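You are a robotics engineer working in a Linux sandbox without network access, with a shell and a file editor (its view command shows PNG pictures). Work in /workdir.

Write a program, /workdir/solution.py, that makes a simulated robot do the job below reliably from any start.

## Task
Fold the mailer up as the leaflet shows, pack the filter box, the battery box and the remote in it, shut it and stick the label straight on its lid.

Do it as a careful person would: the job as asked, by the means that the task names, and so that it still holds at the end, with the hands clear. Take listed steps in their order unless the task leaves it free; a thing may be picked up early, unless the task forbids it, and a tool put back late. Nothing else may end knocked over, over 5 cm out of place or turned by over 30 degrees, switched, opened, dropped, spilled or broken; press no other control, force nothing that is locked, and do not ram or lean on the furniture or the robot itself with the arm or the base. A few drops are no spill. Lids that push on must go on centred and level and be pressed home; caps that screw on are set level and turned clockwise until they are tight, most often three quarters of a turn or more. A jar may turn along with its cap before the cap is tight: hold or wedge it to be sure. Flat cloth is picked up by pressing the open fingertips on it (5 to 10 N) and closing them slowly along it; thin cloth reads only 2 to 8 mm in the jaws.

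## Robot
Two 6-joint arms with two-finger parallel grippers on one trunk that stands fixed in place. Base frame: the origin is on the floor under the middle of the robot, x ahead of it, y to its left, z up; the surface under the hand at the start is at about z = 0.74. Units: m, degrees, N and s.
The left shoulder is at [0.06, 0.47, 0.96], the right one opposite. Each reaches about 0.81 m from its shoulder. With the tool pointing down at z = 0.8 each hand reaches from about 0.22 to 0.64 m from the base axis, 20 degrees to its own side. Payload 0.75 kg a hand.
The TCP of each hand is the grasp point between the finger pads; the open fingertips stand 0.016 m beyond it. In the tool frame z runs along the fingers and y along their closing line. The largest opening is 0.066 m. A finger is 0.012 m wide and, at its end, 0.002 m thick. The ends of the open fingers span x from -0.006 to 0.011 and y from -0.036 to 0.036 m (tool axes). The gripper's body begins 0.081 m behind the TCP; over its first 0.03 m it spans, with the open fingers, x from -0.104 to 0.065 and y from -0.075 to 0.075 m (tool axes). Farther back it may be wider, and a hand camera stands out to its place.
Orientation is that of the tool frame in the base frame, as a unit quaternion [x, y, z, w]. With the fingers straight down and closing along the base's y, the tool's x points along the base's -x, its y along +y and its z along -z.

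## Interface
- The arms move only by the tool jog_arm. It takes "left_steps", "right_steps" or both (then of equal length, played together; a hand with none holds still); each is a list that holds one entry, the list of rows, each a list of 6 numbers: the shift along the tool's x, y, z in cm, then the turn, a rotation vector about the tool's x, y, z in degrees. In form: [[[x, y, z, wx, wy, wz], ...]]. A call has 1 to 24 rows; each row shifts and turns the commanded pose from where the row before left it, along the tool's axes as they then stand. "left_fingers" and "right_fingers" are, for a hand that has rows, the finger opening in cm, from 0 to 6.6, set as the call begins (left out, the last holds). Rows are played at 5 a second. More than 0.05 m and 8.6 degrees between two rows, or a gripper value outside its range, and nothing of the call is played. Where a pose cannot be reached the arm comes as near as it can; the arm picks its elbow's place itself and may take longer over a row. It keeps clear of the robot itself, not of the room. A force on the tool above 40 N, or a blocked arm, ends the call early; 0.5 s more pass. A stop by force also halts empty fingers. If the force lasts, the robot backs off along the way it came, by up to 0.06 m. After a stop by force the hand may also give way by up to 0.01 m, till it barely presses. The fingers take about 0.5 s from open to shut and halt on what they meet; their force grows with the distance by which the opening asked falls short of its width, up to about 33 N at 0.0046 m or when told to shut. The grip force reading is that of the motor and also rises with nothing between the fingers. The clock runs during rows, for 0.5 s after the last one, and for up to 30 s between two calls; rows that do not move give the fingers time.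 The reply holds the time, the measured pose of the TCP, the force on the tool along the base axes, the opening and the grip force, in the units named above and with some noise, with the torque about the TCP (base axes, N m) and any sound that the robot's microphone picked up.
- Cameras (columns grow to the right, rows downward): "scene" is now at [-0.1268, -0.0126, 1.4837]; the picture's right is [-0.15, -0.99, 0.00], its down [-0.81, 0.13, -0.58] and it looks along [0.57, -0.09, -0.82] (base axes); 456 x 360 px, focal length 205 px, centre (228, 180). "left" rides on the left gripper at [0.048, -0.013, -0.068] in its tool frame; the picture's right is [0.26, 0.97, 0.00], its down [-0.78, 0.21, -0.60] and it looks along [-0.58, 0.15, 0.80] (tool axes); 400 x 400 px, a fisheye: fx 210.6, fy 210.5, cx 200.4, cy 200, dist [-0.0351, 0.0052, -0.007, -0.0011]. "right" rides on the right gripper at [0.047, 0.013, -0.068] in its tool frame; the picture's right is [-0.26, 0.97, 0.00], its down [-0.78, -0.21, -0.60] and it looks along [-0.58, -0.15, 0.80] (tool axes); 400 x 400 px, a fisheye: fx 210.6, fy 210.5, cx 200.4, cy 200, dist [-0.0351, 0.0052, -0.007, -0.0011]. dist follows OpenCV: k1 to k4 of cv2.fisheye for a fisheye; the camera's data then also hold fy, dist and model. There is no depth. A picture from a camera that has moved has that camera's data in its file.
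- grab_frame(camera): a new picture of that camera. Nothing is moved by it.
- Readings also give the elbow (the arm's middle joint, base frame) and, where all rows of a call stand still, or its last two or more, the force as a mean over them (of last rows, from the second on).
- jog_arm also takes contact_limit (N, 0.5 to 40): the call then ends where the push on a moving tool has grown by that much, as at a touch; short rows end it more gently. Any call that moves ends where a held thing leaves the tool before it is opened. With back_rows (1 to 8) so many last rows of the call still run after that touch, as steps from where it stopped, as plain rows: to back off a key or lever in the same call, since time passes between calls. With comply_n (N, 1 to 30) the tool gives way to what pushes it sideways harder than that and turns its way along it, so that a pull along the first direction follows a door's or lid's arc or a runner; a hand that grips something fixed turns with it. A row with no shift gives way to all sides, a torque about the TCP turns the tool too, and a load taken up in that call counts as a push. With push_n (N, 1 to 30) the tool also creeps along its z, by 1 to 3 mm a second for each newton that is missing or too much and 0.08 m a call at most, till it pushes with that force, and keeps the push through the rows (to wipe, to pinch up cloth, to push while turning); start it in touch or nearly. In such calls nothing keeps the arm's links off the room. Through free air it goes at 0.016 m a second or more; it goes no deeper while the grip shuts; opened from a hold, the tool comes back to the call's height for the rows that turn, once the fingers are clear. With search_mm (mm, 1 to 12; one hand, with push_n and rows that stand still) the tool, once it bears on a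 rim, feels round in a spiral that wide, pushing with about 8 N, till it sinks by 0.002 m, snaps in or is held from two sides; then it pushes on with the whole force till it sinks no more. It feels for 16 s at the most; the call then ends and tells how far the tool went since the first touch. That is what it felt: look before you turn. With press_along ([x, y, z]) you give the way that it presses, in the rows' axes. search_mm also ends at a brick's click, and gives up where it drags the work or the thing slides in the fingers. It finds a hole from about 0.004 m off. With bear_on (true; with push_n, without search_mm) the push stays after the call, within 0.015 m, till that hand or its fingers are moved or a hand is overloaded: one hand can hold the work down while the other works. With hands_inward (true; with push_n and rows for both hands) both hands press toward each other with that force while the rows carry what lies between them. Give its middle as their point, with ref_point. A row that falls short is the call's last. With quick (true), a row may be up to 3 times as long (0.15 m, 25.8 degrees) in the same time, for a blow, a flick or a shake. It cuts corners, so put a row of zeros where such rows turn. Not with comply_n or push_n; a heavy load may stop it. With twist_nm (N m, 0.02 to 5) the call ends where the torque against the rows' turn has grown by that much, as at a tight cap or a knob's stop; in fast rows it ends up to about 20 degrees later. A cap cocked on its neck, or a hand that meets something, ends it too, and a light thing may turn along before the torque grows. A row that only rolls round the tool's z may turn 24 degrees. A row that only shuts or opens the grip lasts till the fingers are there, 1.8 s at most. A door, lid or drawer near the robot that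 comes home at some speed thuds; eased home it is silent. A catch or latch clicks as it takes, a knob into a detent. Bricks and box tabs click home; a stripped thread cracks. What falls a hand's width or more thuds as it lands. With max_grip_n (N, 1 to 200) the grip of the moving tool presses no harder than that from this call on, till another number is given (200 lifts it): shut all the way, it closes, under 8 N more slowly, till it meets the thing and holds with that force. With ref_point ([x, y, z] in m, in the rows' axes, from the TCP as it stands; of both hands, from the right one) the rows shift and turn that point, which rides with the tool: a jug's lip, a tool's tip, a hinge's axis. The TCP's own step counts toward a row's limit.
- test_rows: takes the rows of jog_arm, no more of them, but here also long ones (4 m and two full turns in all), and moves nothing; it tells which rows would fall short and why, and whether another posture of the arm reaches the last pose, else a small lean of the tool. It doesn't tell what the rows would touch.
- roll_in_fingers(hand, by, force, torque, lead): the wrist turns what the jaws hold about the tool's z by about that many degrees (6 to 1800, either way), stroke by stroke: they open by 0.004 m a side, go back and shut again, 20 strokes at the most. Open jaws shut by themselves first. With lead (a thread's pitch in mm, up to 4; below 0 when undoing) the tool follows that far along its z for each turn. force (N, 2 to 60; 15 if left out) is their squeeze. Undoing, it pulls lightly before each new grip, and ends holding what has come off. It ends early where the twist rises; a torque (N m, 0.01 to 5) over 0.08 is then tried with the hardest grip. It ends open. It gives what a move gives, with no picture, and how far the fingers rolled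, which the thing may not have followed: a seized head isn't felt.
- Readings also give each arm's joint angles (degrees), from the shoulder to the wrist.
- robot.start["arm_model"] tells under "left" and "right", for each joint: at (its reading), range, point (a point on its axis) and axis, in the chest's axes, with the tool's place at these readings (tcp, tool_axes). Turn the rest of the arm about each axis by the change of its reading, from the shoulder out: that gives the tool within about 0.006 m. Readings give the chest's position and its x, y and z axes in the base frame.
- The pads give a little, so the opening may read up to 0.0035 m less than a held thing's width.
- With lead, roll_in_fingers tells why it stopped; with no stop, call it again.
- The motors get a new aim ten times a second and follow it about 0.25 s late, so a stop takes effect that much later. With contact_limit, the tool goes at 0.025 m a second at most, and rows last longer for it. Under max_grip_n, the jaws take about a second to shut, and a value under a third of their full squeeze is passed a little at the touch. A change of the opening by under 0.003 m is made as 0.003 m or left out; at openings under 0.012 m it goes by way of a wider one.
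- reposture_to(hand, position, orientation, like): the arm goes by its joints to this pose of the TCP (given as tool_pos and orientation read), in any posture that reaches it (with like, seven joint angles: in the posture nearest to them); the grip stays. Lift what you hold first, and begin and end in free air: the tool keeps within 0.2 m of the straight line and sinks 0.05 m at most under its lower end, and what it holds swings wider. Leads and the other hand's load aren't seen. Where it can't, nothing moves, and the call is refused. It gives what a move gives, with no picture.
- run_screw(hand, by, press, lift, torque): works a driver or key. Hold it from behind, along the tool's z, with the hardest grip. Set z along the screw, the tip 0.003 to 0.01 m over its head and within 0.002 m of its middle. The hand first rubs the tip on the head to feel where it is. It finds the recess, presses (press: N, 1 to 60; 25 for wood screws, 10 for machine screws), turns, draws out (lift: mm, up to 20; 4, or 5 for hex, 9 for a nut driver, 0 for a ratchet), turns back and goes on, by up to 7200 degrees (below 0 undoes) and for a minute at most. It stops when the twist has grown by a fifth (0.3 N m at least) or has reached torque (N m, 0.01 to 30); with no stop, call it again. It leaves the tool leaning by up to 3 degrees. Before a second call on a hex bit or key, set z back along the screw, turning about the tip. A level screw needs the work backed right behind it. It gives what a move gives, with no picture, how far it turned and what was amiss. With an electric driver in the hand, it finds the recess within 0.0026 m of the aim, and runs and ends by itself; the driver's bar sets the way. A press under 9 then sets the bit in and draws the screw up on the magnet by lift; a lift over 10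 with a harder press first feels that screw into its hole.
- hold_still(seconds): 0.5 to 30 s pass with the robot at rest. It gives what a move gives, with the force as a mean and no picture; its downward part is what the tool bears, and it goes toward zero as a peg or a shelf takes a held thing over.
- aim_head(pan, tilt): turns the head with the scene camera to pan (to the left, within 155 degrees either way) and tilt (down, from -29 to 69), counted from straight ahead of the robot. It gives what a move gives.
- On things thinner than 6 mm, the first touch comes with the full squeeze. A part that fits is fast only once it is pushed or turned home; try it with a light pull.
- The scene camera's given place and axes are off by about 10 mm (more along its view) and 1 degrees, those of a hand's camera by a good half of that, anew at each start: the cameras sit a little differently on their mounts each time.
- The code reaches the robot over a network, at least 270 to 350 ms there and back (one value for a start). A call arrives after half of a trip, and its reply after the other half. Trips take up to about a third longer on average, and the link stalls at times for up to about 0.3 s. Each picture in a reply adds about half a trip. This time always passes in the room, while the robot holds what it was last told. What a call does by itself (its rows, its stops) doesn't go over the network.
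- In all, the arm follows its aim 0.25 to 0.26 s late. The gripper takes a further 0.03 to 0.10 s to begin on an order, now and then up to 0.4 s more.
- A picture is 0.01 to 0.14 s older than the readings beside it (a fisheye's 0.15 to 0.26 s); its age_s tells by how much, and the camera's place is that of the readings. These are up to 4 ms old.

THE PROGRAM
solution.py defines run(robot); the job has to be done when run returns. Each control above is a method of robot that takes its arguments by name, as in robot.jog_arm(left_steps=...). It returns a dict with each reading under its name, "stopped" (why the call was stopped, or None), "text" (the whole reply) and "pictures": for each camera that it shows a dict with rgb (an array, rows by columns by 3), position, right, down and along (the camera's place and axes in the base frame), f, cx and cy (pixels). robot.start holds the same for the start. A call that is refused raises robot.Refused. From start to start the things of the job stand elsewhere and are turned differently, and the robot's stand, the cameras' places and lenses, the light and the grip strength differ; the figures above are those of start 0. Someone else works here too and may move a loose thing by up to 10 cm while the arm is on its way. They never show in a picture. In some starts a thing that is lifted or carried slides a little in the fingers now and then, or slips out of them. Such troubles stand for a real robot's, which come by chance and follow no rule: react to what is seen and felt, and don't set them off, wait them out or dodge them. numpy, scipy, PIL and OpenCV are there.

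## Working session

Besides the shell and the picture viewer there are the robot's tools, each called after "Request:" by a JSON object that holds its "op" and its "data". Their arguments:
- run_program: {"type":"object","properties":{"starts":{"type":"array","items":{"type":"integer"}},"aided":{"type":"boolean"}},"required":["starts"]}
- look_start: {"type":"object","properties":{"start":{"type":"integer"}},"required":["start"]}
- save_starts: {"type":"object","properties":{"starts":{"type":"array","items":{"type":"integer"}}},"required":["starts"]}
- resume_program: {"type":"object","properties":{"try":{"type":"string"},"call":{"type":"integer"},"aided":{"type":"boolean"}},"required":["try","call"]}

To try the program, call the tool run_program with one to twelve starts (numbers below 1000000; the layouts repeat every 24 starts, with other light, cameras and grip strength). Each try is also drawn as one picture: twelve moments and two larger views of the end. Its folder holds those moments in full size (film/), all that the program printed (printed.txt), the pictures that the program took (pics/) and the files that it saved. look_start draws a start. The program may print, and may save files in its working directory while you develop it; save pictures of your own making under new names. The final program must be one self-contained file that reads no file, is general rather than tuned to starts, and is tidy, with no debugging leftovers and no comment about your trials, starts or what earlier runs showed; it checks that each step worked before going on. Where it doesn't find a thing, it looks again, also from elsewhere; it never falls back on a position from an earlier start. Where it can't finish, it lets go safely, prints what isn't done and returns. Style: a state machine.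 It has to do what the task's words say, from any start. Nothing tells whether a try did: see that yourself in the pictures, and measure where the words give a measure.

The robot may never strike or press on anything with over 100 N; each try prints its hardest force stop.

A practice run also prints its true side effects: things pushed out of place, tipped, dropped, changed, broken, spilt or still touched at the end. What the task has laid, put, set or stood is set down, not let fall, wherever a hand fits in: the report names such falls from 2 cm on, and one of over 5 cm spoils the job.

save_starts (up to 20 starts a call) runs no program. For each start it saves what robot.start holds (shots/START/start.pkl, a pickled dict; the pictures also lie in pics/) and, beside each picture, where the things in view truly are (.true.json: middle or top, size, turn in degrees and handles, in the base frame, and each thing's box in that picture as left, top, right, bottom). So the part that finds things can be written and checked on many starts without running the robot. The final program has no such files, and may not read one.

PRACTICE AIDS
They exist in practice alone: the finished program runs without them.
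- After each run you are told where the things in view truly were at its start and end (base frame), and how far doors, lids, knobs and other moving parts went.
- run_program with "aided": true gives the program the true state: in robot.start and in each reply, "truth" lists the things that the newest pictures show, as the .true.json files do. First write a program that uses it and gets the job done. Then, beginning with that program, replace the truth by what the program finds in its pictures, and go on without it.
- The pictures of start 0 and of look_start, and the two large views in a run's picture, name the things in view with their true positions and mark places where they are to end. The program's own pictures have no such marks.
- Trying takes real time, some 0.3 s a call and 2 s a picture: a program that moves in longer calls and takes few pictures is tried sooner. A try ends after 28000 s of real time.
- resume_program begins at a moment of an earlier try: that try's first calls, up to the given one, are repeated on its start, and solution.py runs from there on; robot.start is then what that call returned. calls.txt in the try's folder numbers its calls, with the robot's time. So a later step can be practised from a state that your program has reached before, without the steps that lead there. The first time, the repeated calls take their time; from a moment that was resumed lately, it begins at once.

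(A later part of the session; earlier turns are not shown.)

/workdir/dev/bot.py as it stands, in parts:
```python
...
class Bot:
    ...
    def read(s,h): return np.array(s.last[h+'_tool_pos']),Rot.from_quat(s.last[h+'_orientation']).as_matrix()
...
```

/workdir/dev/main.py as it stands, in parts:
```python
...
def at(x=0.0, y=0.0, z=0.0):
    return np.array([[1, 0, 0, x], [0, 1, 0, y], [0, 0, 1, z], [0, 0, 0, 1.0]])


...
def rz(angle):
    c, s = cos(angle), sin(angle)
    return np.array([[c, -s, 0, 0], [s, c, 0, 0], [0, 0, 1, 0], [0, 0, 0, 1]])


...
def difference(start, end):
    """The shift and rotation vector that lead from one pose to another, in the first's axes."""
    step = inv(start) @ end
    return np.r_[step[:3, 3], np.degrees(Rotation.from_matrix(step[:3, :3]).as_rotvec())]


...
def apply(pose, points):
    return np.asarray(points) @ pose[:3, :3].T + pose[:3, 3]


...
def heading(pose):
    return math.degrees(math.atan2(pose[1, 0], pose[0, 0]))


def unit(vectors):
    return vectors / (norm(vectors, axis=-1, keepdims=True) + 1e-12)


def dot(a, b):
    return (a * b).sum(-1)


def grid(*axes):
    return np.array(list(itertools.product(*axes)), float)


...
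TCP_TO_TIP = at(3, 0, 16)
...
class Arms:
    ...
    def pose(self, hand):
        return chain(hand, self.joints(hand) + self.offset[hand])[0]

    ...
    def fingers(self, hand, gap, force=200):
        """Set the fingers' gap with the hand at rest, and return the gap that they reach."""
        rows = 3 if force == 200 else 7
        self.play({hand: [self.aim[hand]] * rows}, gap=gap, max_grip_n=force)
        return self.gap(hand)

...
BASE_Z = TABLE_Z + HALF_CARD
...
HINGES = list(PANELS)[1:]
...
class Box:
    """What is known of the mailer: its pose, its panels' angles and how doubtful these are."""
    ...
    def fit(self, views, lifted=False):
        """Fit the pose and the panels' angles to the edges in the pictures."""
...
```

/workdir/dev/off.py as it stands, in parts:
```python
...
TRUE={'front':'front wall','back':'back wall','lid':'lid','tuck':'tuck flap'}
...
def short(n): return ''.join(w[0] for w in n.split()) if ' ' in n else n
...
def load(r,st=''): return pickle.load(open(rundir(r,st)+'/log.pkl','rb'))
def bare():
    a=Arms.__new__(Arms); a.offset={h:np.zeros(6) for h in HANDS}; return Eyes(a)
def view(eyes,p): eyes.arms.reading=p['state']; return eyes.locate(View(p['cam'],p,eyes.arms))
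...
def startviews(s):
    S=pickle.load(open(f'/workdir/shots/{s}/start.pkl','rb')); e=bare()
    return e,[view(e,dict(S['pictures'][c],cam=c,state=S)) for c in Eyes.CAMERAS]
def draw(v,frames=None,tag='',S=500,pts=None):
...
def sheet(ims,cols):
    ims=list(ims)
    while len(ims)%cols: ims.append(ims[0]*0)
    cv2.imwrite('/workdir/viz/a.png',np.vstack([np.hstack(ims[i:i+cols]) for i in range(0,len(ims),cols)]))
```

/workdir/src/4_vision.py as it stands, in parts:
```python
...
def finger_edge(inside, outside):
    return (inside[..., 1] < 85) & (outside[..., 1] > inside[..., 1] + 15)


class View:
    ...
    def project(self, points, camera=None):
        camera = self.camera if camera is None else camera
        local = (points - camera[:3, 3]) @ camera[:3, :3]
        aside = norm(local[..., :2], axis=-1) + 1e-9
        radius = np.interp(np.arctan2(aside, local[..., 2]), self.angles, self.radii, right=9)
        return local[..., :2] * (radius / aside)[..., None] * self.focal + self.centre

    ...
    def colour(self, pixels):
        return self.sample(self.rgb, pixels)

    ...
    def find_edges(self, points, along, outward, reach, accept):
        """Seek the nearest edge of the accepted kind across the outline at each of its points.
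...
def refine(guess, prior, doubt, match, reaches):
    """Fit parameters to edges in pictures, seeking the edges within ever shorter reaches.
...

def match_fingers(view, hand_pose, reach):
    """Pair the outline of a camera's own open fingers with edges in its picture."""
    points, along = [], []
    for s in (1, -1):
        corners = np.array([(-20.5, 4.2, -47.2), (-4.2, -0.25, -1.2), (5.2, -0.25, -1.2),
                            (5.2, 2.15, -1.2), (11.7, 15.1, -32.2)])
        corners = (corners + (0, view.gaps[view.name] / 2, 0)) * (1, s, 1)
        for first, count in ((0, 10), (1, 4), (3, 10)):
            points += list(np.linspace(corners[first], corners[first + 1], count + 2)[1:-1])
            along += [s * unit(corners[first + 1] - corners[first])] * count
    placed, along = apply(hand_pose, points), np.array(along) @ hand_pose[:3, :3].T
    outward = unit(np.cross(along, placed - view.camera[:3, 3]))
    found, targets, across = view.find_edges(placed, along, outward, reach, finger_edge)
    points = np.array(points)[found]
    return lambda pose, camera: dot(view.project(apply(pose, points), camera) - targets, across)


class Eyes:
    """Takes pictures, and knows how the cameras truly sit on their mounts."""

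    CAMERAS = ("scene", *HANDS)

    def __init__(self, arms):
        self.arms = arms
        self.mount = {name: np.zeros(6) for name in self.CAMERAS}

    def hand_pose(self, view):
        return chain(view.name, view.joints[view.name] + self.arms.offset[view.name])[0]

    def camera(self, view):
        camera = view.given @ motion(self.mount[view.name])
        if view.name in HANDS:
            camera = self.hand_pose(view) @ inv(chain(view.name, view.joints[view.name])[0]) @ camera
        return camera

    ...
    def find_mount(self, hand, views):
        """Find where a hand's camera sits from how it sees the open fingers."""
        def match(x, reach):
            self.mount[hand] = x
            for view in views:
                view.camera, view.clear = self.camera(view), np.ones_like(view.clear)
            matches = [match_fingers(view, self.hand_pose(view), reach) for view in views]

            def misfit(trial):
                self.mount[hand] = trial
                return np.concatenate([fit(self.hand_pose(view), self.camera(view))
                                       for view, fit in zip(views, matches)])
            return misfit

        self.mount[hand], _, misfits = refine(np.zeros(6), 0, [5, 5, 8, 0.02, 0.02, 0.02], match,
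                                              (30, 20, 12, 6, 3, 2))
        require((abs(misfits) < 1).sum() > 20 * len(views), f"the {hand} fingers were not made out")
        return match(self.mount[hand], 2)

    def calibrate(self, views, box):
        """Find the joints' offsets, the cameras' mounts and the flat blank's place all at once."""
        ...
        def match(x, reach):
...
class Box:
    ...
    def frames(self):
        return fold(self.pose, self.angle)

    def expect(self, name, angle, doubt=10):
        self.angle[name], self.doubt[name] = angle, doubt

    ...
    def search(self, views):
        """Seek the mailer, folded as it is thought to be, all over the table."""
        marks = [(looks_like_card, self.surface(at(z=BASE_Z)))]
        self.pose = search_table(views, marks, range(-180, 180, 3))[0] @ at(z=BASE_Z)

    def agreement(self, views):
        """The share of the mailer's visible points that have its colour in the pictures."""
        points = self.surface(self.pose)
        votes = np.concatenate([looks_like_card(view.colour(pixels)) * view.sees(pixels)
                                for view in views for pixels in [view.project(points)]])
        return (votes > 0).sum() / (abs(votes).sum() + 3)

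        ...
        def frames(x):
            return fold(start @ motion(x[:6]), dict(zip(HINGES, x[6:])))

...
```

```bash
cd /workdir && cat dev/bot.py; cat dev/mq dev/build dev/o; cat solution.py; ls runs | tail -8; ls runs/058*; ls tools viz | head -60
```

```text
from mailer import *
EZ=np.array([0,0,1.])
import pickle,time,sys
W0=np.array([.16,.4,.28,.14,.2,.18]); W1=np.array([0,.1,.05,0,0,0]); SAG=np.array([.3,.17,.10,.5,.3,.5])
Z3=np.zeros(3)
def cs(u): return np.cos(np.radians(u))
def sn(u): return np.sin(np.radians(u))
def Fo(a): return a[2] if len(a)>2 else Z3
TIP=0.016
class Ear:
    def __init__(s,r): s._r=r; s.start=r.start; s.known=set()
    def __getattr__(s,n):
        def f(**k):
            r=getattr(s._r,n)(**k)
            for l in r.get('text','').split('\n'):
                if any(w in l.lower() for w in ('click','sound','heard','thud','microph')): print('   HEARD',n,l[:200])
            return r
        return f
class Bot:
    def __init__(s,robot,off):
        s.r=Ear(robot); s.last=robot.start; s.off=off
        s.log=[]; s.shown={}; s.moves=[]; s.truth={t['name']:t for t in robot.start.get('truth',[])}; s.cmd={}; s.dir={}; s.aim={}; s.tau={h:np.zeros(6) for h in HANDS}
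        for h in HANDS:
            s.sync(h); s.aim[h]=s.pose(h); s.dir[h]=np.zeros(6)
        s.dry=False; s.ang={}; s.snap('scene'); s.setframe(); s.dry=type(robot).__name__=='Fake'
        s.free=(); s.mute=False
        if s.dry: robot.off=off; robot.bot=s
    def sync(s,h):
        q=s.q(h); p,R=fk(h,q-SAG*grav(h,q))[:2]
        s.last=s.r.reposture_to(hand=h,position=list(p),orientation=list(Rot.from_matrix(R).as_quat()),like=s.last[h+'_joint angles']); s.cmd[h]=(p,R)
    def need(s,n,lo): assert s.dry or s.ang[n]>lo,n
    def setframe(s):
        if s.dry: return
        T={'mailer':{'centre':[.341,.008],'yaw':-93},**s.truth}; s.o=np.array(T['mailer']['centre'][:2]+[0.7415]); s.Rm=rz(T['mailer']['yaw']+90)
    def W(s,p,R,tip=(0.003,0,TIP),F=Z3):
        R=s.Rm@R; return (s.o+s.Rm@np.array(p)/1000-R@tip,R,s.Rm@F)
    def read(s,h): return np.array(s.last[h+'_tool_pos']),Rot.from_quat(s.last[h+'_orientation']).as_matrix()
    def q(s,h):
        q=np.delete(s.last[h+'_joint angles'],2); ax,pt,p,R=axes(h,q); J=np.radians(np.cross(ax,p-pt).T)
        return q+np.linalg.pinv(J)@(s.read(h)[0]-p)
    def pose(s,h): return fk(h,s.q(h)+s.off[h])[:2]
    def line(s,a,b,step=0.02,ang=5,n=None):
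        rv=rotvec(a[1].T@b[1]); d=np.asarray(b[0])-a[0]
        n=n or int(max(np.linalg.norm(d)/step,np.linalg.norm(rv)/ang,np.linalg.norm(Fo(a)-Fo(b))/3))+1
        return [(a[0]+d*i/n,a[1]@turn(rv*i/n),Fo(a)+(Fo(b)-Fo(a))*i/n) for i in range(1,n+1)]
    def play(s,paths,fingers={},quiet=True,**kw):
        n=max(len(p) for p in paths.values()); C={}; worst=0
        for h,p in paths.items():
            p=list(p)+[p[-1]]*(n-len(p)); q0=s.q(h); C[h]=[]
            for i,x in enumerate(p):
                q,err=(x[3],0) if len(x)>3 else follow(h,q0+s.off[h],*x[:2]); worst=max(worst,err)
                q=q-s.off[h]; ax,pt,pp,RR=axes(h,q); tau=np.cross(ax,pp+RR[:,2]*TIP-pt)@Fo(x); g=grav(h,q)-tau; d=q-q0+0.05*(tau-s.tau[h]); s.tau[h]=tau
                s.dir[h]=np.clip(s.dir[h]+d/0.03,-1,1); ff=s.dir[h]*(W0+W1*abs(g))-SAG*g
                if i==0: C[h].append(q0+ff)
                C[h].append(q+ff); q0=q
            s.aim[h]=p[-1][:3]
        m=np.max([[max(abs(u-v).max()/10,np.linalg.norm(rotvec(fk(h,u)[1].T@fk(h,v)[1]))/6) for u,v in zip(c,c[1:])] for h,c in C.items()],0).astype(int)+1
        C={h:[fk(h,q)[:2] for q in [c[0]]+[q for u,v,j in zip(c,c[1:],m) for q in np.linspace(u,v,j+1)[1:]]] for h,c in C.items()}; n=m.sum()
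        k=0
        if worst>3: print('   turned off by',round(worst),file=sys.stderr if s.dry and not s.mute else sys.stdout)
        while k<=n:
            a=dict(kw)
            for h,p in C.items():
                rows=[]; c=s.cmd[h]
                for x in p[k:k+24]:
                    rows.append([float(v) for v in [*(c[1].T@(x[0]-c[0])*100),*rotvec(c[1].T@x[1])]]); c=x
                s.cmd[h]=c; a[h+'_steps']=[rows]
                if fingers.get(h) is not None: a[h+'_fingers']=fingers[h]
            r=s.last=s.r.jog_arm(**a)
            extra=[l for l in r['text'].split('\n') if not l.startswith(('clock','left_','right_','chest','head','left joints','right joints'))]
            if extra: print('   !',extra)
            if r['stopped'] or 'out of reach' in r['text']:
                for h in paths: s.sync(h)
                if 'left the tool' not in r['text']: raise Exception('stopped')
                k+=max(int(r['text'].split('stopped in row ')[1].split()[0])-2,0)
            else: k+=24
        if not quiet:
            for h in paths: s.report(h)
        return r
    def report(s,h):
        pm,Rm=s.pose(h); p,R=s.aim[h][:2]; r=s.last
        print(f"t{r['clock']} {h[0]} tip",(s.Rm.T@(pm+Rm[:,2]*TIP-s.o)*1000).round(1),'err',(s.Rm.T@(pm-p)*1000).round(1),'q',s.q(h).round(0),'F',r[h+'_wrist_force'],'gap',r[h+'_finger_gap'])
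    def swing(s,h,b,f=None,flip=None,**kw):
        a=s.aim[h]; qa=s.q(h)+s.off[h]; qb=ik(h,*b[:2])
        if qb is None: raise Exception(f'unreachable {b[0]}')
        qf=ik(h,*b[:2],flip=True)
        if flip or flip is None and (abs(qb[3])>125 or abs(qb[5])>175): qb=qf
        if qa[4]*qb[4]<0:
            q=qb-s.off[h]; p,R=fk(h,q)[:2]; s.last=s.r.reposture_to(hand=h,position=list(p),orientation=list(Rot.from_matrix(R).as_quat()),like=list(np.insert(q,2,0))); s.cmd[h]=(p,R)
            return s.play({h:[b]},{h:f})
        def at(t):
            q=qa+(qb-qa)*t
            for _ in range(4):
                ax,pt,p,R=axes(h,q); q[:3]+=np.degrees(np.linalg.solve(np.cross(ax,p-pt)[:3].T,a[0]+(b[0]-a[0])*t-p))
            return (*fk(h,q)[:2],Z3,q)
        n=int(np.abs(qb-qa).max()/8)+2
        while True:
            path=[at(t) for t in np.linspace(0,1,n)]
            if all(len(s.line(u,v))==1 for u,v in zip(path,path[1:])): break
            n+=2
        return s.play({h:path[1:]},{h:f},**kw)
    def via(s,h,poses,step):
        path=[]; a=s.aim[h]
        for x in poses: path+=s.line(a,x,step); a=x
        return path
    def go(s,h,*poses,f=None,step=0.02,**kw): return s.play({h:s.via(h,poses,step)},{h:f},**kw)
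    def both(s,l,r,f=None,step=0.02,**kw):
        P={h:[] for h in HANDS}; a=[s.aim[h] for h in HANDS]
        for x in zip(l,r):
            n=max(len(s.line(a[i],x[i],step)) for i in (0,1))
            for i in (0,1): P[HANDS[i]]+=s.line(a[i],x[i],n=n)
            a=x
        return s.play(P,{h:f for h in HANDS},**kw)
    def snap(s,c,tag=''):
        r=s.r.grab_frame(camera=c); pic=dict(r['pictures'][c]); pic['cam']=c; pic['tag']=tag
        pic['state']={k:v for k,v in s.last.items() if k not in('pictures','truth','text','arm_model')}
        pic['truth']={t['name']:t for t in r.get('truth',[])}; s.truth.update(pic['truth'])
        s.log.append(pic); return pic
    def look(s,tag,cams=('scene','left','right')):
        T={}
        for c in cams: T.update(s.snap(c,tag)['truth'])
        m=T.get('mailer',{})
        if not s.dry: s.ang.update({k:T['mailer '+v]['now'] for k,v in TRUE.items() if 'mailer '+v in T})
        print(len(s.log)-len(cams),tag,m.get('centre'),m.get('yaw'),m.get('tilt'),' '.join(f"{''.join(w[0] for w in n.split()[1:])}={t['now']:.0f}" for n,t in sorted(T.items()) if 'now' in t and abs(t['now']-s.shown.get(n,0))>1.5))
        s.shown.update({n:t['now'] for n,t in T.items() if 'now' in t and abs(t['now']-s.shown.get(n,0))>1.5})
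    def drag(b,x,y,a):
        W=b.W; a0=np.degrees(np.arctan2(b.Rm[1,0],b.Rm[0,0]))
        L=tool(-70,20,-90); R=tool(70,20,90); F=(0,0,-5)
        b.swing('left',W([0,95,60],L),f=0); b.swing('right',W([0,-95,60],R),f=0)
        b.both([W([0,95,10],L)],[W([0,-95,10],R)]); b.both([W([0,95,2],L),W([0,95,2],L,F=F)],[W([0,-95,2],R),W([0,-95,2],R,F=F)],step=0.004,quiet=False)
        o0=b.o.copy(); l=[];r=[]
        for t in np.linspace(0,1,8)[1:]:
            b.o=o0+(np.array([x,y,0.7415])-o0)*t; b.Rm=rz(a0+(a-a0)*t); l.append(W([0,95,2],L,F=F)); r.append(W([0,-95,2],R,F=F))
        b.both(l,r,step=0.005,quiet=False)
        b.both([W([0,95,2],L),W([0,95,60],L)],[W([0,-95,2],R),W([0,-95,60],R)]); b.look('dragged'); b.setframe()
    def rep(b,tag,h='right',cams=('scene','left','right')):
        p,R=b.pose(h); print(f"t{b.last['clock']:.0f}",(b.Rm.T@(p+R@(0.003,0,TIP)-b.o)*1000).round(1),np.round(b.last[h+'_wrist_force']),b.last[h+'_finger_gap'],end=' '); b.look(tag,cams)
    def save(s): pickle.dump(s.log,open('log.pkl','wb'))
OFF5={'left':np.array([-0.33,0.15,-0.1,0.95,-2.87,1.45]),'right':np.array([1.39,0.28,-0.1,-4.76,0.69,-0.12])}
def tool(az,tilt,roll=0):
    """points toward azimuth az, tilt from straight down; roll 0: camera underneath, closing line level"""
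    return rz(az)@ry(-tilt)@DOWN@rz(roll)
OFF11={'left':np.array([0.16,-0.14,0,-0.31,-2.85,0.58]),'right':np.array([-0.86,-0.35,0.01,3.05,-0.04,-0.52])}
OFF2={'left':np.array([1.27,0.34,-0.31,-3.87,-2.06,0.25]),'right':np.array([0.67,0.07,0.06,-1.4,-1.29,-0.9])}
#!/bin/bash
# mq  < body   (no dry run)
{ cat <<F
import sys; sys.path.insert(0,'/workdir/dev')
from steps import *
def run(robot):
    sys.stdout=open("out.txt","w",buffering=1)
    b=Bot(robot,OFF2)
    try: body(b)
    except Exception as e:
        if b.dry: raise
        import traceback; print([f.lineno for f in traceback.extract_tb(e.__traceback__)],repr(e)); b.look('err')
    finally: b.save()
def body(b):
    W=b.W
F
sed 's/^/    /'; } > /workdir/solution.py
[ -n "$1" ] && python /workdir/dev/dry.py 2 $1
exit 0
#!/bin/bash
cat /workdir/src/[0-9]*.py > /workdir/dev/main.py
#!/bin/bash
d=$(ls -d /workdir/runs/* | tail -1); grep -v ' tip \[' $d/out.txt; tail -1 $d/calls.txt
[ -n "$1" ] && python /workdir/dev/show.py - "$1" ${2:-3} ${3:-1}
exit 0
import sys; sys.path.insert(0,'/workdir/dev')
from steps import *
def run(robot):
    sys.stdout=open("out.txt","w",buffering=1)
    b=Bot(robot,OFF2)
    try: body(b)
    except Exception as e:
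        if b.dry: raise
        import traceback; print([f.lineno for f in traceback.extract_tb(e.__traceback__)],repr(e)); b.look('err')
    finally: b.save()
def body(b):
    W=b.W
    b.look('s'); b.o,b.Rm=np.array([.341,.008,.8055]),rz(-3); h='right'; b.free=('',)
    def rep(t): b.rep(t,h,[h]); print('     ',[v for k,v in b.truth['label'].items() if k not in('name','box','size')])
    def P(a,d=0,dz=0,r=0,dx=0,N=0):
        Q=ry(a); S=rx(r); H=V(0,32,0); return W(H+S@(V(-8+dx,32,0)+Q@V(-9-d,0,0)-H)+EZ*dz,S@Q@tool(10,90,-90),F=-EZ*N)
    b.go('left',W((40,190,90),tool(-90,60,0)))
    L=tool(-110,40,0); b.swing('left',W((40,120,90),L),f=0)
    b.go(h,P(45,0,45)); b.go(h,P(45,0,-2),step=0.003); rep('down')
    b.go('left',W((22,30,25),L)); b.go('left',W((22,30,2),L),W((22,30,1),L,F=-EZ*18),step=0.004); rep('held')
    b.go(h,*[P(45,0,0,dx=3)]*3,f=0.8); rep('open')
    for d in (4,8,12,16,20,25): b.go(h,P(45,0,0,dx=3-d),step=0.002); rep('d%d'%d)
051_start2
052_start2
053_start2
054_start2
055_start2
056_start2
057_start2
058_start2
calls.txt
film
film.png
log.pkl
out.txt
pics
printed.txt
solution.py
tools:

viz:
a.png
all0.png
all1.png
cal2.pkl
cal5.pkl
calib.pkl
fingers.pkl
fric.pkl
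mosaic.png
```

```bash
cd /workdir && python - <<'E'
import re
s=open('src/4_vision.py').read()
old=s[s.index('def match_fingers'):s.index('class Eyes')]
new='''def finger_outline(gap):
    """Points along the outline of the fingers as their camera sees it, and its direction there."""
    points, along = [], []
    for s in (1, -1):
        corners = np.array([(-20.5, 4.2, -47.2), (-4.2, -0.25, -1.2), (5.2, -0.25, -1.2),
                            (5.2, 2.15, -1.2), (11.7, 15.1, -32.2)])
        corners = (corners + (0, gap / 2, 0)) * (1, s, 1)
        for first, count in ((0, 10), (1, 4), (3, 10)):
            points += list(np.linspace(corners[first], corners[first + 1], count + 2)[1:-1])
            along += [s * unit(corners[first + 1] - corners[first])] * count
    return np.array(points), np.array(along)


def finger_contrast(view, hand_pose, shifts):
    """How well the fingers' outline parts dark from light, for each shift of the camera."""
    points, along = finger_outline(view.gaps[view.name])
    seen = inv(view.camera) @ hand_pose
    points = apply(seen, points) - shifts[:, None]
    outward = 1.5 * unit(np.cross(along @ seen[:3, :3].T, points))
    inside, outside = (view.colour(view.project(points + s * outward, np.eye(4)))[..., 1]
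                       for s in (-1, 1))
    return np.clip(outside - inside, -40, 40).mean(axis=1)


def match_fingers(view, hand_pose, reach):
    """Pair the outline of a camera's own open fingers with edges in its picture."""
    points, along = finger_outline(view.gaps[view.name])
    placed, along = apply(hand_pose, points), along @ hand_pose[:3, :3].T
    outward = unit(np.cross(along, placed - view.camera[:3, 3]))
    found, targets, across = view.find_edges(placed, along, outward, reach, finger_edge)
    points = points[found]
    return lambda pose, camera: dot(view.project(apply(pose, points), camera) - targets, across)


'''
s=s.replace(old,new)
s=s.replace('''        self.mount[hand], _, misfits = refine(np.zeros(6), 0, [5, 5, 8, 0.02, 0.02, 0.02], match,
                                              (30, 20, 12, 6, 3, 2))
''','''        match(np.zeros(6), 2)
        shifts = grid(range(-14, 15, 2), range(-14, 15, 2), range(-24, 25, 3))
        contrast = sum(finger_contrast(view, self.hand_pose(view), shifts) for view in views)
        self.mount[hand], _, misfits = refine(np.r_[shifts[contrast.argmax()], 0, 0, 0], 0,
                                              [5, 5, 8, 0.02, 0.02, 0.02], match, (6, 4, 3, 2))
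''')
s=s.replace("return (inside[..., 1] < 85) & (outside[..., 1] > inside[..., 1] + 15)","return outside[..., 1] > 1.15 * inside[..., 1] + 8")
open('src/4_vision.py','w').write(s)
E
dev/build; cd dev; cat > /tmp/t1.py <<'E'
from off import *
m,XS,NOM=pickle.load(open('/workdir/viz/fingers.pkl','rb'))
for s in range(24):
    e,V=startviews(s); out=f'{s} '
    for k,h in enumerate(HANDS):
        v=V[1+k]; t=time.time()
        try: f=e.find_mount(h,[v]); r=f(e.mount[h])
        except Trouble as x: out+=' FAIL'; r=np.zeros(0)
        c=inv(e.hand_pose(v)@inv(TCP_TO_TIP))@e.camera(v)
        out+=f" {e.mount[h][:3].round(1)} d{(c[:3,3]-NOM[h][0]-XS[2*s+k,:3]).round(1)} n{(abs(r)<1).sum()} {time.time()-t:.2f}s |"
    print(out)
E
PYTHONPATH=. python /tmp/t1.py
```

```text
Traceback (most recent call last):
  File "/tmp/t1.py", line 1, in <module>
    from off import *
  File "/workdir/dev/off.py", line 2, in <module>
    from main import *
  File "/workdir/dev/main.py", line 12, in <module>
    import cv2
ModuleNotFoundError: No module named 'cv2'
```

```bash
cd /workdir/dev; echo $PYTHONPATH; cat > /workdir/dev/py <<'E'
#!/bin/bash
cd /workdir/dev; ./build; { echo "from off import *"; cat; } | python -
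E
chmod +x py; tail -n +2 /tmp/t1.py | ./py
```

```text
0  [-2.7  4.4 -0.2] d[ 1.3 -0.2 -1.2] n48 0.07s | [-2.2  2.6 10.7] d[ 1.   0.5 -1.1] n43 0.05s |
1  [ 1.3 -4.4 13.2] d[ 1.3  1.1 -2.1] n33 0.06s | [-0.3  4.1 -2.1] d[ 0.9  0.6 -1.3] n45 0.05s |
2  [-1.8 -0.1 -5.3] d[ 1.6  0.3 -1.2] n48 0.05s | [-4.3 -2.3  0.9] d[ 1.2  0.6 -1. ] n47 0.05s |
3  [-4.  -2.8  9.7] d[ 1.3 -0.7 -1. ] n47 0.05s | [1.2 5.9 4.5] d[ 1.  -0.2 -2.3] n35 0.05s |
4  [-2.4 -2.9  5.8] d[ 0.3 -0.6 -2.2] n37 0.05s | [-1.7  4.   5.1] d[ 1.3 -0.2 -1.7] n39 0.05s |
5  [-2.7 -5.2  0.2] d[ 1.6 -0.5 -0. ] n42 0.05s | [-1.2 -1.2 -4. ] d[ 1.2 -0.  -1.2] n48 0.05s |
6  [  0.4   1.9 -14.7] d[ 1.8  1.  -1.2] n47 0.05s | [-2.7  0.   6.5] d[ 1.2 -0.1 -1.4] n48 0.05s |
7  [-3.1  2.9 -2.4] d[ 0.9  0.1 -1.8] n48 0.05s | [-0.8 -1.2 -2.6] d[ 0.6  1.2 -1.2] n46 0.05s |
8  [-7.4  3.6 -7.3] d[ 0.7 -0.8 -1.2] n48 0.05s | [-2.6  4.9 -5.1] d[ 0.8  0.1 -1.6] n48 0.05s |
9  [ 3.4  2.4 -2.2] d[ 0.8  0.2 -1.7] n47 0.05s | [-0.9 -8.9  7.1] d[ 1.2 -0.1 -1.4] n47 0.05s |
10  [ 8.1 -0.8 -2.6] d[ 1.4  0.9 -1.2] n48 0.05s | [-0.2  1.2 -3.2] d[ 0.8  0.1 -1.1] n34 0.05s |
11  [ 4.4 -2.6 -7.6] d[ 1.2  0.2 -1.5] n48 0.05s | [ 4.2 -1.  18.2] d[ 1.2 -0.4 -1.5] n47 0.05s |
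12  [-6.9 -3.2 -6.4] d[ 1.1 -0.5 -1.1] n48 0.05s | [ 3.9  1.8 -7.8] d[ 1.1 -0.2 -1.4] n48 0.05s |
13  [-1.3 -4.8  2.7] d[ 1.5  0.2 -1. ] n48 0.05s | [  5.8  -1.1 -10.1] d[ 1.   0.1 -1.4] n48 0.05s |
14  [ 6.9 -7.7 -0.3] d[ 0.8  0.5 -1.7] n47 0.05s | [4.5 4.9 3.2] d[ 1.4  0.3 -1.6] n38 0.05s |
15  [-3.7 -5.3  0. ] d[ 0.7 -0.3 -1.7] n48 0.05s | [-1.1 -2.5 -2.4] d[ 0.8  0.7 -1.4] n48 0.05s |
16  [-1.4 -3.4  3.3] d[ 1.4  0.9 -1.5] n47 0.05s | [-0.6  0.1 -2.9] d[ 1.9 -1.2 -0.4] n34 0.05s |
17  [ 6.9  5.  -7.1] d[ 0.8  0.7 -1.7] n48 0.05s | [-5.8  1.  -5.4] d[ 0.6  0.6 -2.9] n34 0.05s |
18  [ 1.7  7.5 10.6] d[ 0.7  0.3 -1.6] n47 0.05s | [ 1.9 -2.8 -1.6] d[ 1.2 -0.1 -1.4] n48 0.05s |
19  [ 5.1 -0.5  5.4] d[ 1.2  0.1 -1.4] n48 0.05s | [-1.8 -3.1 -8.5] d[ 1.2  0.1 -1.1] n48 0.05s |
20  [-0.7  5.2 -3.9] d[ 1.4  0.1 -0.9] n36 0.05s | [  6.5  -0.7 -12.6] d[ 0.6  1.2 -1. ] n48 0.05s |
21  [ 2.1  3.2 -3.2] d[ 1.1  0.5 -1.3] n48 0.05s | [-4.2 -3.3 -2.8] d[ 1.5  0.3 -1. ] n48 0.05s |
22  [-2.6 -0.9 10.4] d[ 1.3  0.5 -2.1] n35 0.05s | [2.3 3.2 4.5] d[ 0.4 -0.3 -2.1] n48 0.05s |
23  [ 0.4 -3.1 -8.2] d[ 1.4 -0.  -1.2] n46 0.05s | [-2.6  4.8  7.2] d[ 1.3 -0.6 -1.5] n44 0.05s |
```

```bash
cd /workdir/dev; ./py <<'E'
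for st in (2,5,11):
    L=load(6,st)
    for sl in (slice(2,None,5),slice(0,None,4)):
        e=bare(); V=[view(e,p) for p in L[:1]+L[sl]]; b=Box(); t=time.time(); b.search(V)
        e.calibrate(V,b); T=[p['truth']['mailer'] for p in L if 'mailer' in p['truth']][0]
        print(st,len(V),[v.name[0] for v in V].count('s'),b.pose[:2,3],heading(b.pose),T['centre'],T['yaw']+90,time.time()-t); print('  ',e.arms.offset,e.mount)
    pickle.dump((e.arms.offset,e.mount),open(f'/workdir/viz/cal{st}.pkl','wb'))
E
```

```text
Traceback (most recent call last):
  File "<stdin>", line 6, in <module>
  File "/workdir/dev/main.py", line 790, in calibrate
    fingers = {hand: self.find_mount(hand, [view for view in views if view.name == hand])
                     ~~~~~~~~~~~~~~~^^^^^^^^^^^^^^^^^^^^^^^^^^^^^^^^^^^^^^^^^^^^^^^^^^^^^
  File "/workdir/dev/main.py", line 785, in find_mount
    require((abs(misfits) < 1).sum() > 20 * len(views), f"the {hand} fingers were not made out")
    ~~~~~~~^^^^^^^^^^^^^^^^^^^^^^^^^^^^^^^^^^^^^^^^^^^^^^^^^^^^^^^^^^^^^^^^^^^^^^^^^^^^^^^^^^^^^
  File "/workdir/dev/main.py", line 111, in require
    raise Trouble(complaint)
main.Trouble: the left fingers were not made out
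```

```bash
cd /workdir/dev; ./py <<'E'
L=load(6,2); e=bare(); V=[view(e,p) for p in L[:1]+L[2::5]]
print([(v.name[0],round(v.gaps.get(v.name,0))) for v in V])
V=[v for v in V if v.name=='left']
try: e.find_mount('left',V)
except Trouble: pass
print(e.mount)
for v in V:
    try: f=e.find_mount('left',[v]); print(e.mount['left'],(abs(f(e.mount['left']))<1).sum())
    except Trouble: print('fail',e.mount['left'])
sheet([draw(v,pts=apply(e.hand_pose(v),finger_outline(v.gaps['left'])[0]),S=400) for v in V[:6]],3)
E
```

```text
[('s', 0), ('l', 0), ('l', 0), ('l', 0), ('l', 0), ('l', 0), ('r', 66), ('r', 66), ('r', 66), ('r', 66), ('r', 66), ('r', 66)]
{'scene': array([0., 0., 0., 0., 0., 0.]), 'left': array([ -6.24,  -2.26, -11.3 ,   0.  ,   0.  ,   0.  ]), 'right': array([0., 0., 0., 0., 0., 0.])}
fail [-5.51 -3.65 -3.14  0.   -0.    0.  ]
fail [-1.9  -1.25 -0.37  0.   -0.    0.  ]
fail [-1.94 -1.63 -0.54  0.   -0.    0.  ]
fail [-2.16 -1.29 -0.37  0.   -0.    0.  ]
fail [-5.67  0.47 -0.08  0.   -0.   -0.  ]
```

View /workdir/viz/a.png

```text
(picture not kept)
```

```bash
cd /workdir/dev; ./py <<'E'
fm=Eyes.find_mount
Eyes.find_mount=lambda s,h,V: fm(s,h,[v for v in V if v.gaps[h]>60])
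for st in (2,5,11):
    L=load(6,st)
    for sl in (slice(2,None,5),slice(0,None,4)):
        e,V=startviews(st); V+=[view(e,p) for p in L[sl]]; b=Box(); t=time.time(); b.search(V)
        e.calibrate(V,b); T=[p['truth']['mailer'] for p in L if 'mailer' in p['truth']][0]
        print(st,len(V),b.pose[:2,3],round(heading(b.pose),1),T['centre'],T['yaw']+90,round(time.time()-t,1)); print('  ',*e.arms.offset.values(),*[m[:3] for m in e.mount.values()])
    pickle.dump((e.arms.offset,e.mount),open(f'/workdir/viz/cal{st}.pkl','wb'))
E
```

```text
2 14 [352.34   8.78] 20.6 [0.347, 0.01, 0.741] 21.0 3.4
   [ 1.61  0.63 -0.68 -3.71 -2.   -0.88] [ 0.39  0.38 -0.28 -1.45 -1.22  0.9 ] [-0.05 -3.96 13.73] [-2.77  0.18 -4.27] [-4.61 -1.93  1.01]
2 17 [352.54   8.93] 20.7 [0.347, 0.01, 0.741] 21.0 3.6
   [ 1.55  0.3  -0.19 -3.75 -2.33 -1.04] [ 0.36  0.22 -0.16 -1.46 -1.2   0.65] [ 0.41 -3.82 14.22] [-2.62  0.02 -3.62] [-4.22 -2.36  1.76]
5 14 [352.34  -7.35] -1.0 [0.349, -0.001, 0.742] 0.0 3.2
   [ 0.55  0.33 -0.33  1.09 -2.96  1.77] [ 0.58  0.48 -0.22 -4.7   0.74 -1.12] [-0.69 -4.66  6.4 ] [-2.5  -4.21  0.26] [-0.27 -1.44 -3.31]
5 17 [352.49  -6.65] -0.9 [0.349, -0.001, 0.742] 0.0 3.5
   [ 0.51  0.17 -0.06  1.02 -3.09  1.78] [ 0.68  0.45 -0.25 -4.79  0.69 -1.06] [-1.09 -6.7   6.1 ] [-2.43 -4.08  0.01] [-0.4  -1.22 -2.75]
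11 14 [335.28 -58.25] 0.7 [0.331, -0.056, 0.741] 1.0 3.2
   [ 0.71 -0.02 -0.08 -0.37 -2.86  2.19] [-1.29 -0.09 -0.16  2.71 -0.06 -1.05] [-0.48 -3.43 15.71] [ 4.86 -2.58 -7.57] [ 4.44 -0.86 17.79]
11 17 [336.06 -57.39] 0.6 [0.331, -0.056, 0.741] 1.0 3.5
   [ 0.62  0.03 -0.12 -0.48 -2.88  1.87] [-1.4  -0.28  0.02  2.88 -0.21 -1.27] [-1.9  -4.94 15.81] [ 4.45 -2.5  -8.  ] [ 4.48 -1.34 18.48]
```

```bash
cd /workdir/dev
cat >> off.py <<'E'
def groups(r):
    """(tag, views, truth so far) of an old-style log on start 2"""
    e=bare(); e.arms.offset,e.mount=pickle.load(open('/workdir/viz/cal2.pkl','rb')); T={}
    for k,g in itertools.groupby(load(r),lambda p:(p['tag'],p['state']['clock'])):
        g=list(g)
        for p in g: T.update(p['truth'])
        yield k[0],[view(e,p) for p in g],dict(T),e
def truebox(T,base={}):
    b=Box(); m=T['mailer']; b.pose=at(m['centre'][0]*1000+5,m['centre'][1]*1000-1,BASE_Z)@rz(m['yaw']+90)
    for n in HINGES: b.angle[n]=T.get('mailer '+TRUE[n],{}).get('now',base.get(n,0))
    return b
E
./py <<'E'
rng=np.random.default_rng(0); ims=[]
for r in (21,32,37,43,45,46):
    G=list(groups(r)); print(r,[g[0]+str(len(g[1])) for g in G])
    for tag,V,T,e in [g for g in G if len(g[1])==3][-3:]:
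        b=truebox(T); A=dict(b.angle); P=b.pose.copy(); b.pose=b.pose@at(*rng.normal(0,4,2))@rz(rng.normal(0,2))
        for n in HINGES:
            if abs(A[n])>3: b.expect(n,A[n]+rng.normal(0,7))
        t=time.time(); b.fit(V)
        print('  ',tag,f'{time.time()-t:.1f}s',difference(P,b.pose)[[0,1,5]],f'{b.agreement(V):.2f}',' '.join(f'{short(n)}={A[n]:.0f}{b.angle[n]-A[n]:+.0f}~{b.doubt[n]:.0f}' for n in HINGES if abs(A[n])>3))
    if r in (37,45): ims+=[draw(v,b.frames(),f'{r} {tag}') for v in V]
sheet(ims,3)
E
```

```text
21 ['1', 'dragged3', 'shut1', 'lift1', 'rel1', 'free3', '903', 'over1402', 'rel2', 'over1402', 'rel2', 'over1602', 'rel2', 'over1702', 'rel2', 'front3']
   free 0.1s [-0.55  0.81 -0.46] 0.94 front=21+1~3
   90 0.1s [ 1.24  1.1  -0.34] 0.98 front=94-0~3
   front 0.1s [ 0.35  0.13 -0.39] 0.94 front=84+1~3
32 ['1', 'tilted2', 'under2', 'shut2', 'down2', 'b452', 'b902', 'alone2', 'b1202', 'b1442', 'b842', 'rel2', 'err3']
   err 0.1s [ 1.1  -0.69  1.3 ] 0.90 front=87-2~10 back=80-2~3 lbe=19-4~9
37 ['1', 'held3', 's901', 'in01', 'in11', 'in1', 'pinch1', 'rel1', 'e751', 'rel1', 'in01', 'in11', 'in1', 'pinch1', 'rel1', 'tilted2', 'held2', 'a452', 'a902', 'b502', 'b1002', 'rel2', 'r02', 'r02', 'r302', 'r602', 'r802', 'g202', 'g02', 'N82', 'N142', 'N202', 'N262', 'rel2']
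   held 0.1s [-2.24  0.38 -1.16] 0.93 front=86+10~10 back=77-1~3
43 ['1', 's3', 'free3', 'held1', 'r01', 'r01', 'r101', 'r201', 'r301', 'r401', 'r501', 'r601', 'r701', 'r801', 'r901', 'g01', 'g01', 'rel1', 'alone3', 'k803', 'k703', 'k903', 'alone3', 'f933', 'alone3']
   alone 0.1s [ 0.66  0.47 -0.36] 0.91 front=87+1~3 back=89-0~3 lfe=89-10~3 lbe=89+2~10 lo=90+1~3 lt=80-4~6 li=99-1~10
   f93 0.1s [ 1.39  1.21 -0.36] 0.89 front=91-14~3 back=89-1~3 lfe=90+3~10 lbe=89+10~10 lo=90+3~3 lt=80+5~7 li=99+5~8
   alone 0.1s [ 1.2   1.18 -0.59] 0.89 front=91+5~3 back=89-1~3 lfe=90+13~10 lbe=90+9~10 lo=90+2~3 lt=80-14~10 li=99-0~10
45 ['1', 's3', 'held3', 's901', 'in1', 'pinch1', 'rel1', 's901', 'in1', 'pinch1', 'rel1', 'tilted1', 'held1', 'a901', 'b1001', 'rel1', 'roll3', 'r01', 'r901', 'g01', 'rel1', 'box3', 'lid3', 's901', 'err3']
   box 0.1s [ 1.48  1.09 -0.27] 0.93 front=90-1~3 back=90+0~3 lfe=90-9~3 lbe=90-9~3 lo=90+3~3 lt=80-16~6 li=99+12~10 rfe=90-3~10 rbe=90+2~10 ro=90+1~3 rt=82+5~8 ri=98+4~8
   lid 0.1s [1.57 0.38 0.05] 0.93 front=90+15~3 back=90-1~3 lfe=90-4~10 lbe=90+13~10 lo=90+2~3 lt=80-17~6 li=99+7~10 rfe=90+0~10 rbe=90+14~10 ro=90+2~3 rt=82+9~5 ri=98-3~10
   err 0.1s [ 0.81 -1.27 -0.31] 0.91 front=90+13~3 back=90+0~3 lid=5+1~3 tuck=33+2~4 lfe=90-2~10 lbe=90+11~10 lo=90-3~3 lt=80-12~10 li=99+2~10 rfe=90+7~10 rbe=90+1~10 ro=90+3~3 rt=82+7~5 ri=98-10~10
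46 ['1', 's3', 'lid3', 's901', 'in1', 'pinch1', 'rel1', 's901', 'in1', 'pinch1', 'swap3', 's901', 'in1', 'pinch1', 'rel1', 'rel1', 'shut3', 'l152', 'l302', 'l452', 'g562', 'g462', 'g362', 'l532', 'l582', 'l632', 'l682', 'k0.252', 'k0.52', 'k0.752', 'k12', 'N62', 'N122', 'N202', 'err3']
   swap 0.1s [ 1.96  1.78 -0.26] 0.89 front=90-8~3 back=90-2~3 tuck=80+1~3 lfe=90-5~10 lbe=90+4~10 lo=90+2~3 lt=80-30~5 li=99-4~10 rfe=90+1~10 rbe=90-1~10 ro=90-4~3 rt=82-12~5 ri=98-3~10 rw=172+11~5
   shut 0.1s [0.99 1.82 0.32] 0.90 front=90-0~3 back=90+0~3 tuck=80-3~5 lfe=90-17~4 lbe=90-1~10 lo=90+4~3 lt=80-14~7 li=99+2~10 lw=101+1~5 rfe=90-7~10 rbe=90-10~4 ro=90+1~3 rt=82+8~6 ri=97+5~7 rw=104-4~5
   err 0.1s [ 8.   -0.59  0.34] 0.95 front=90-12~3 back=91+9~3 tuck=115+7~3 lfe=89+3~10 lbe=90+3~10 lo=90-12~3 lt=95+0~10 li=84-2~10 lw=101-16~4 rfe=90-1~10 rbe=90-6~10 ro=90+10~3 rt=82-2~10 ri=97+1~10 rw=96-6~10
```

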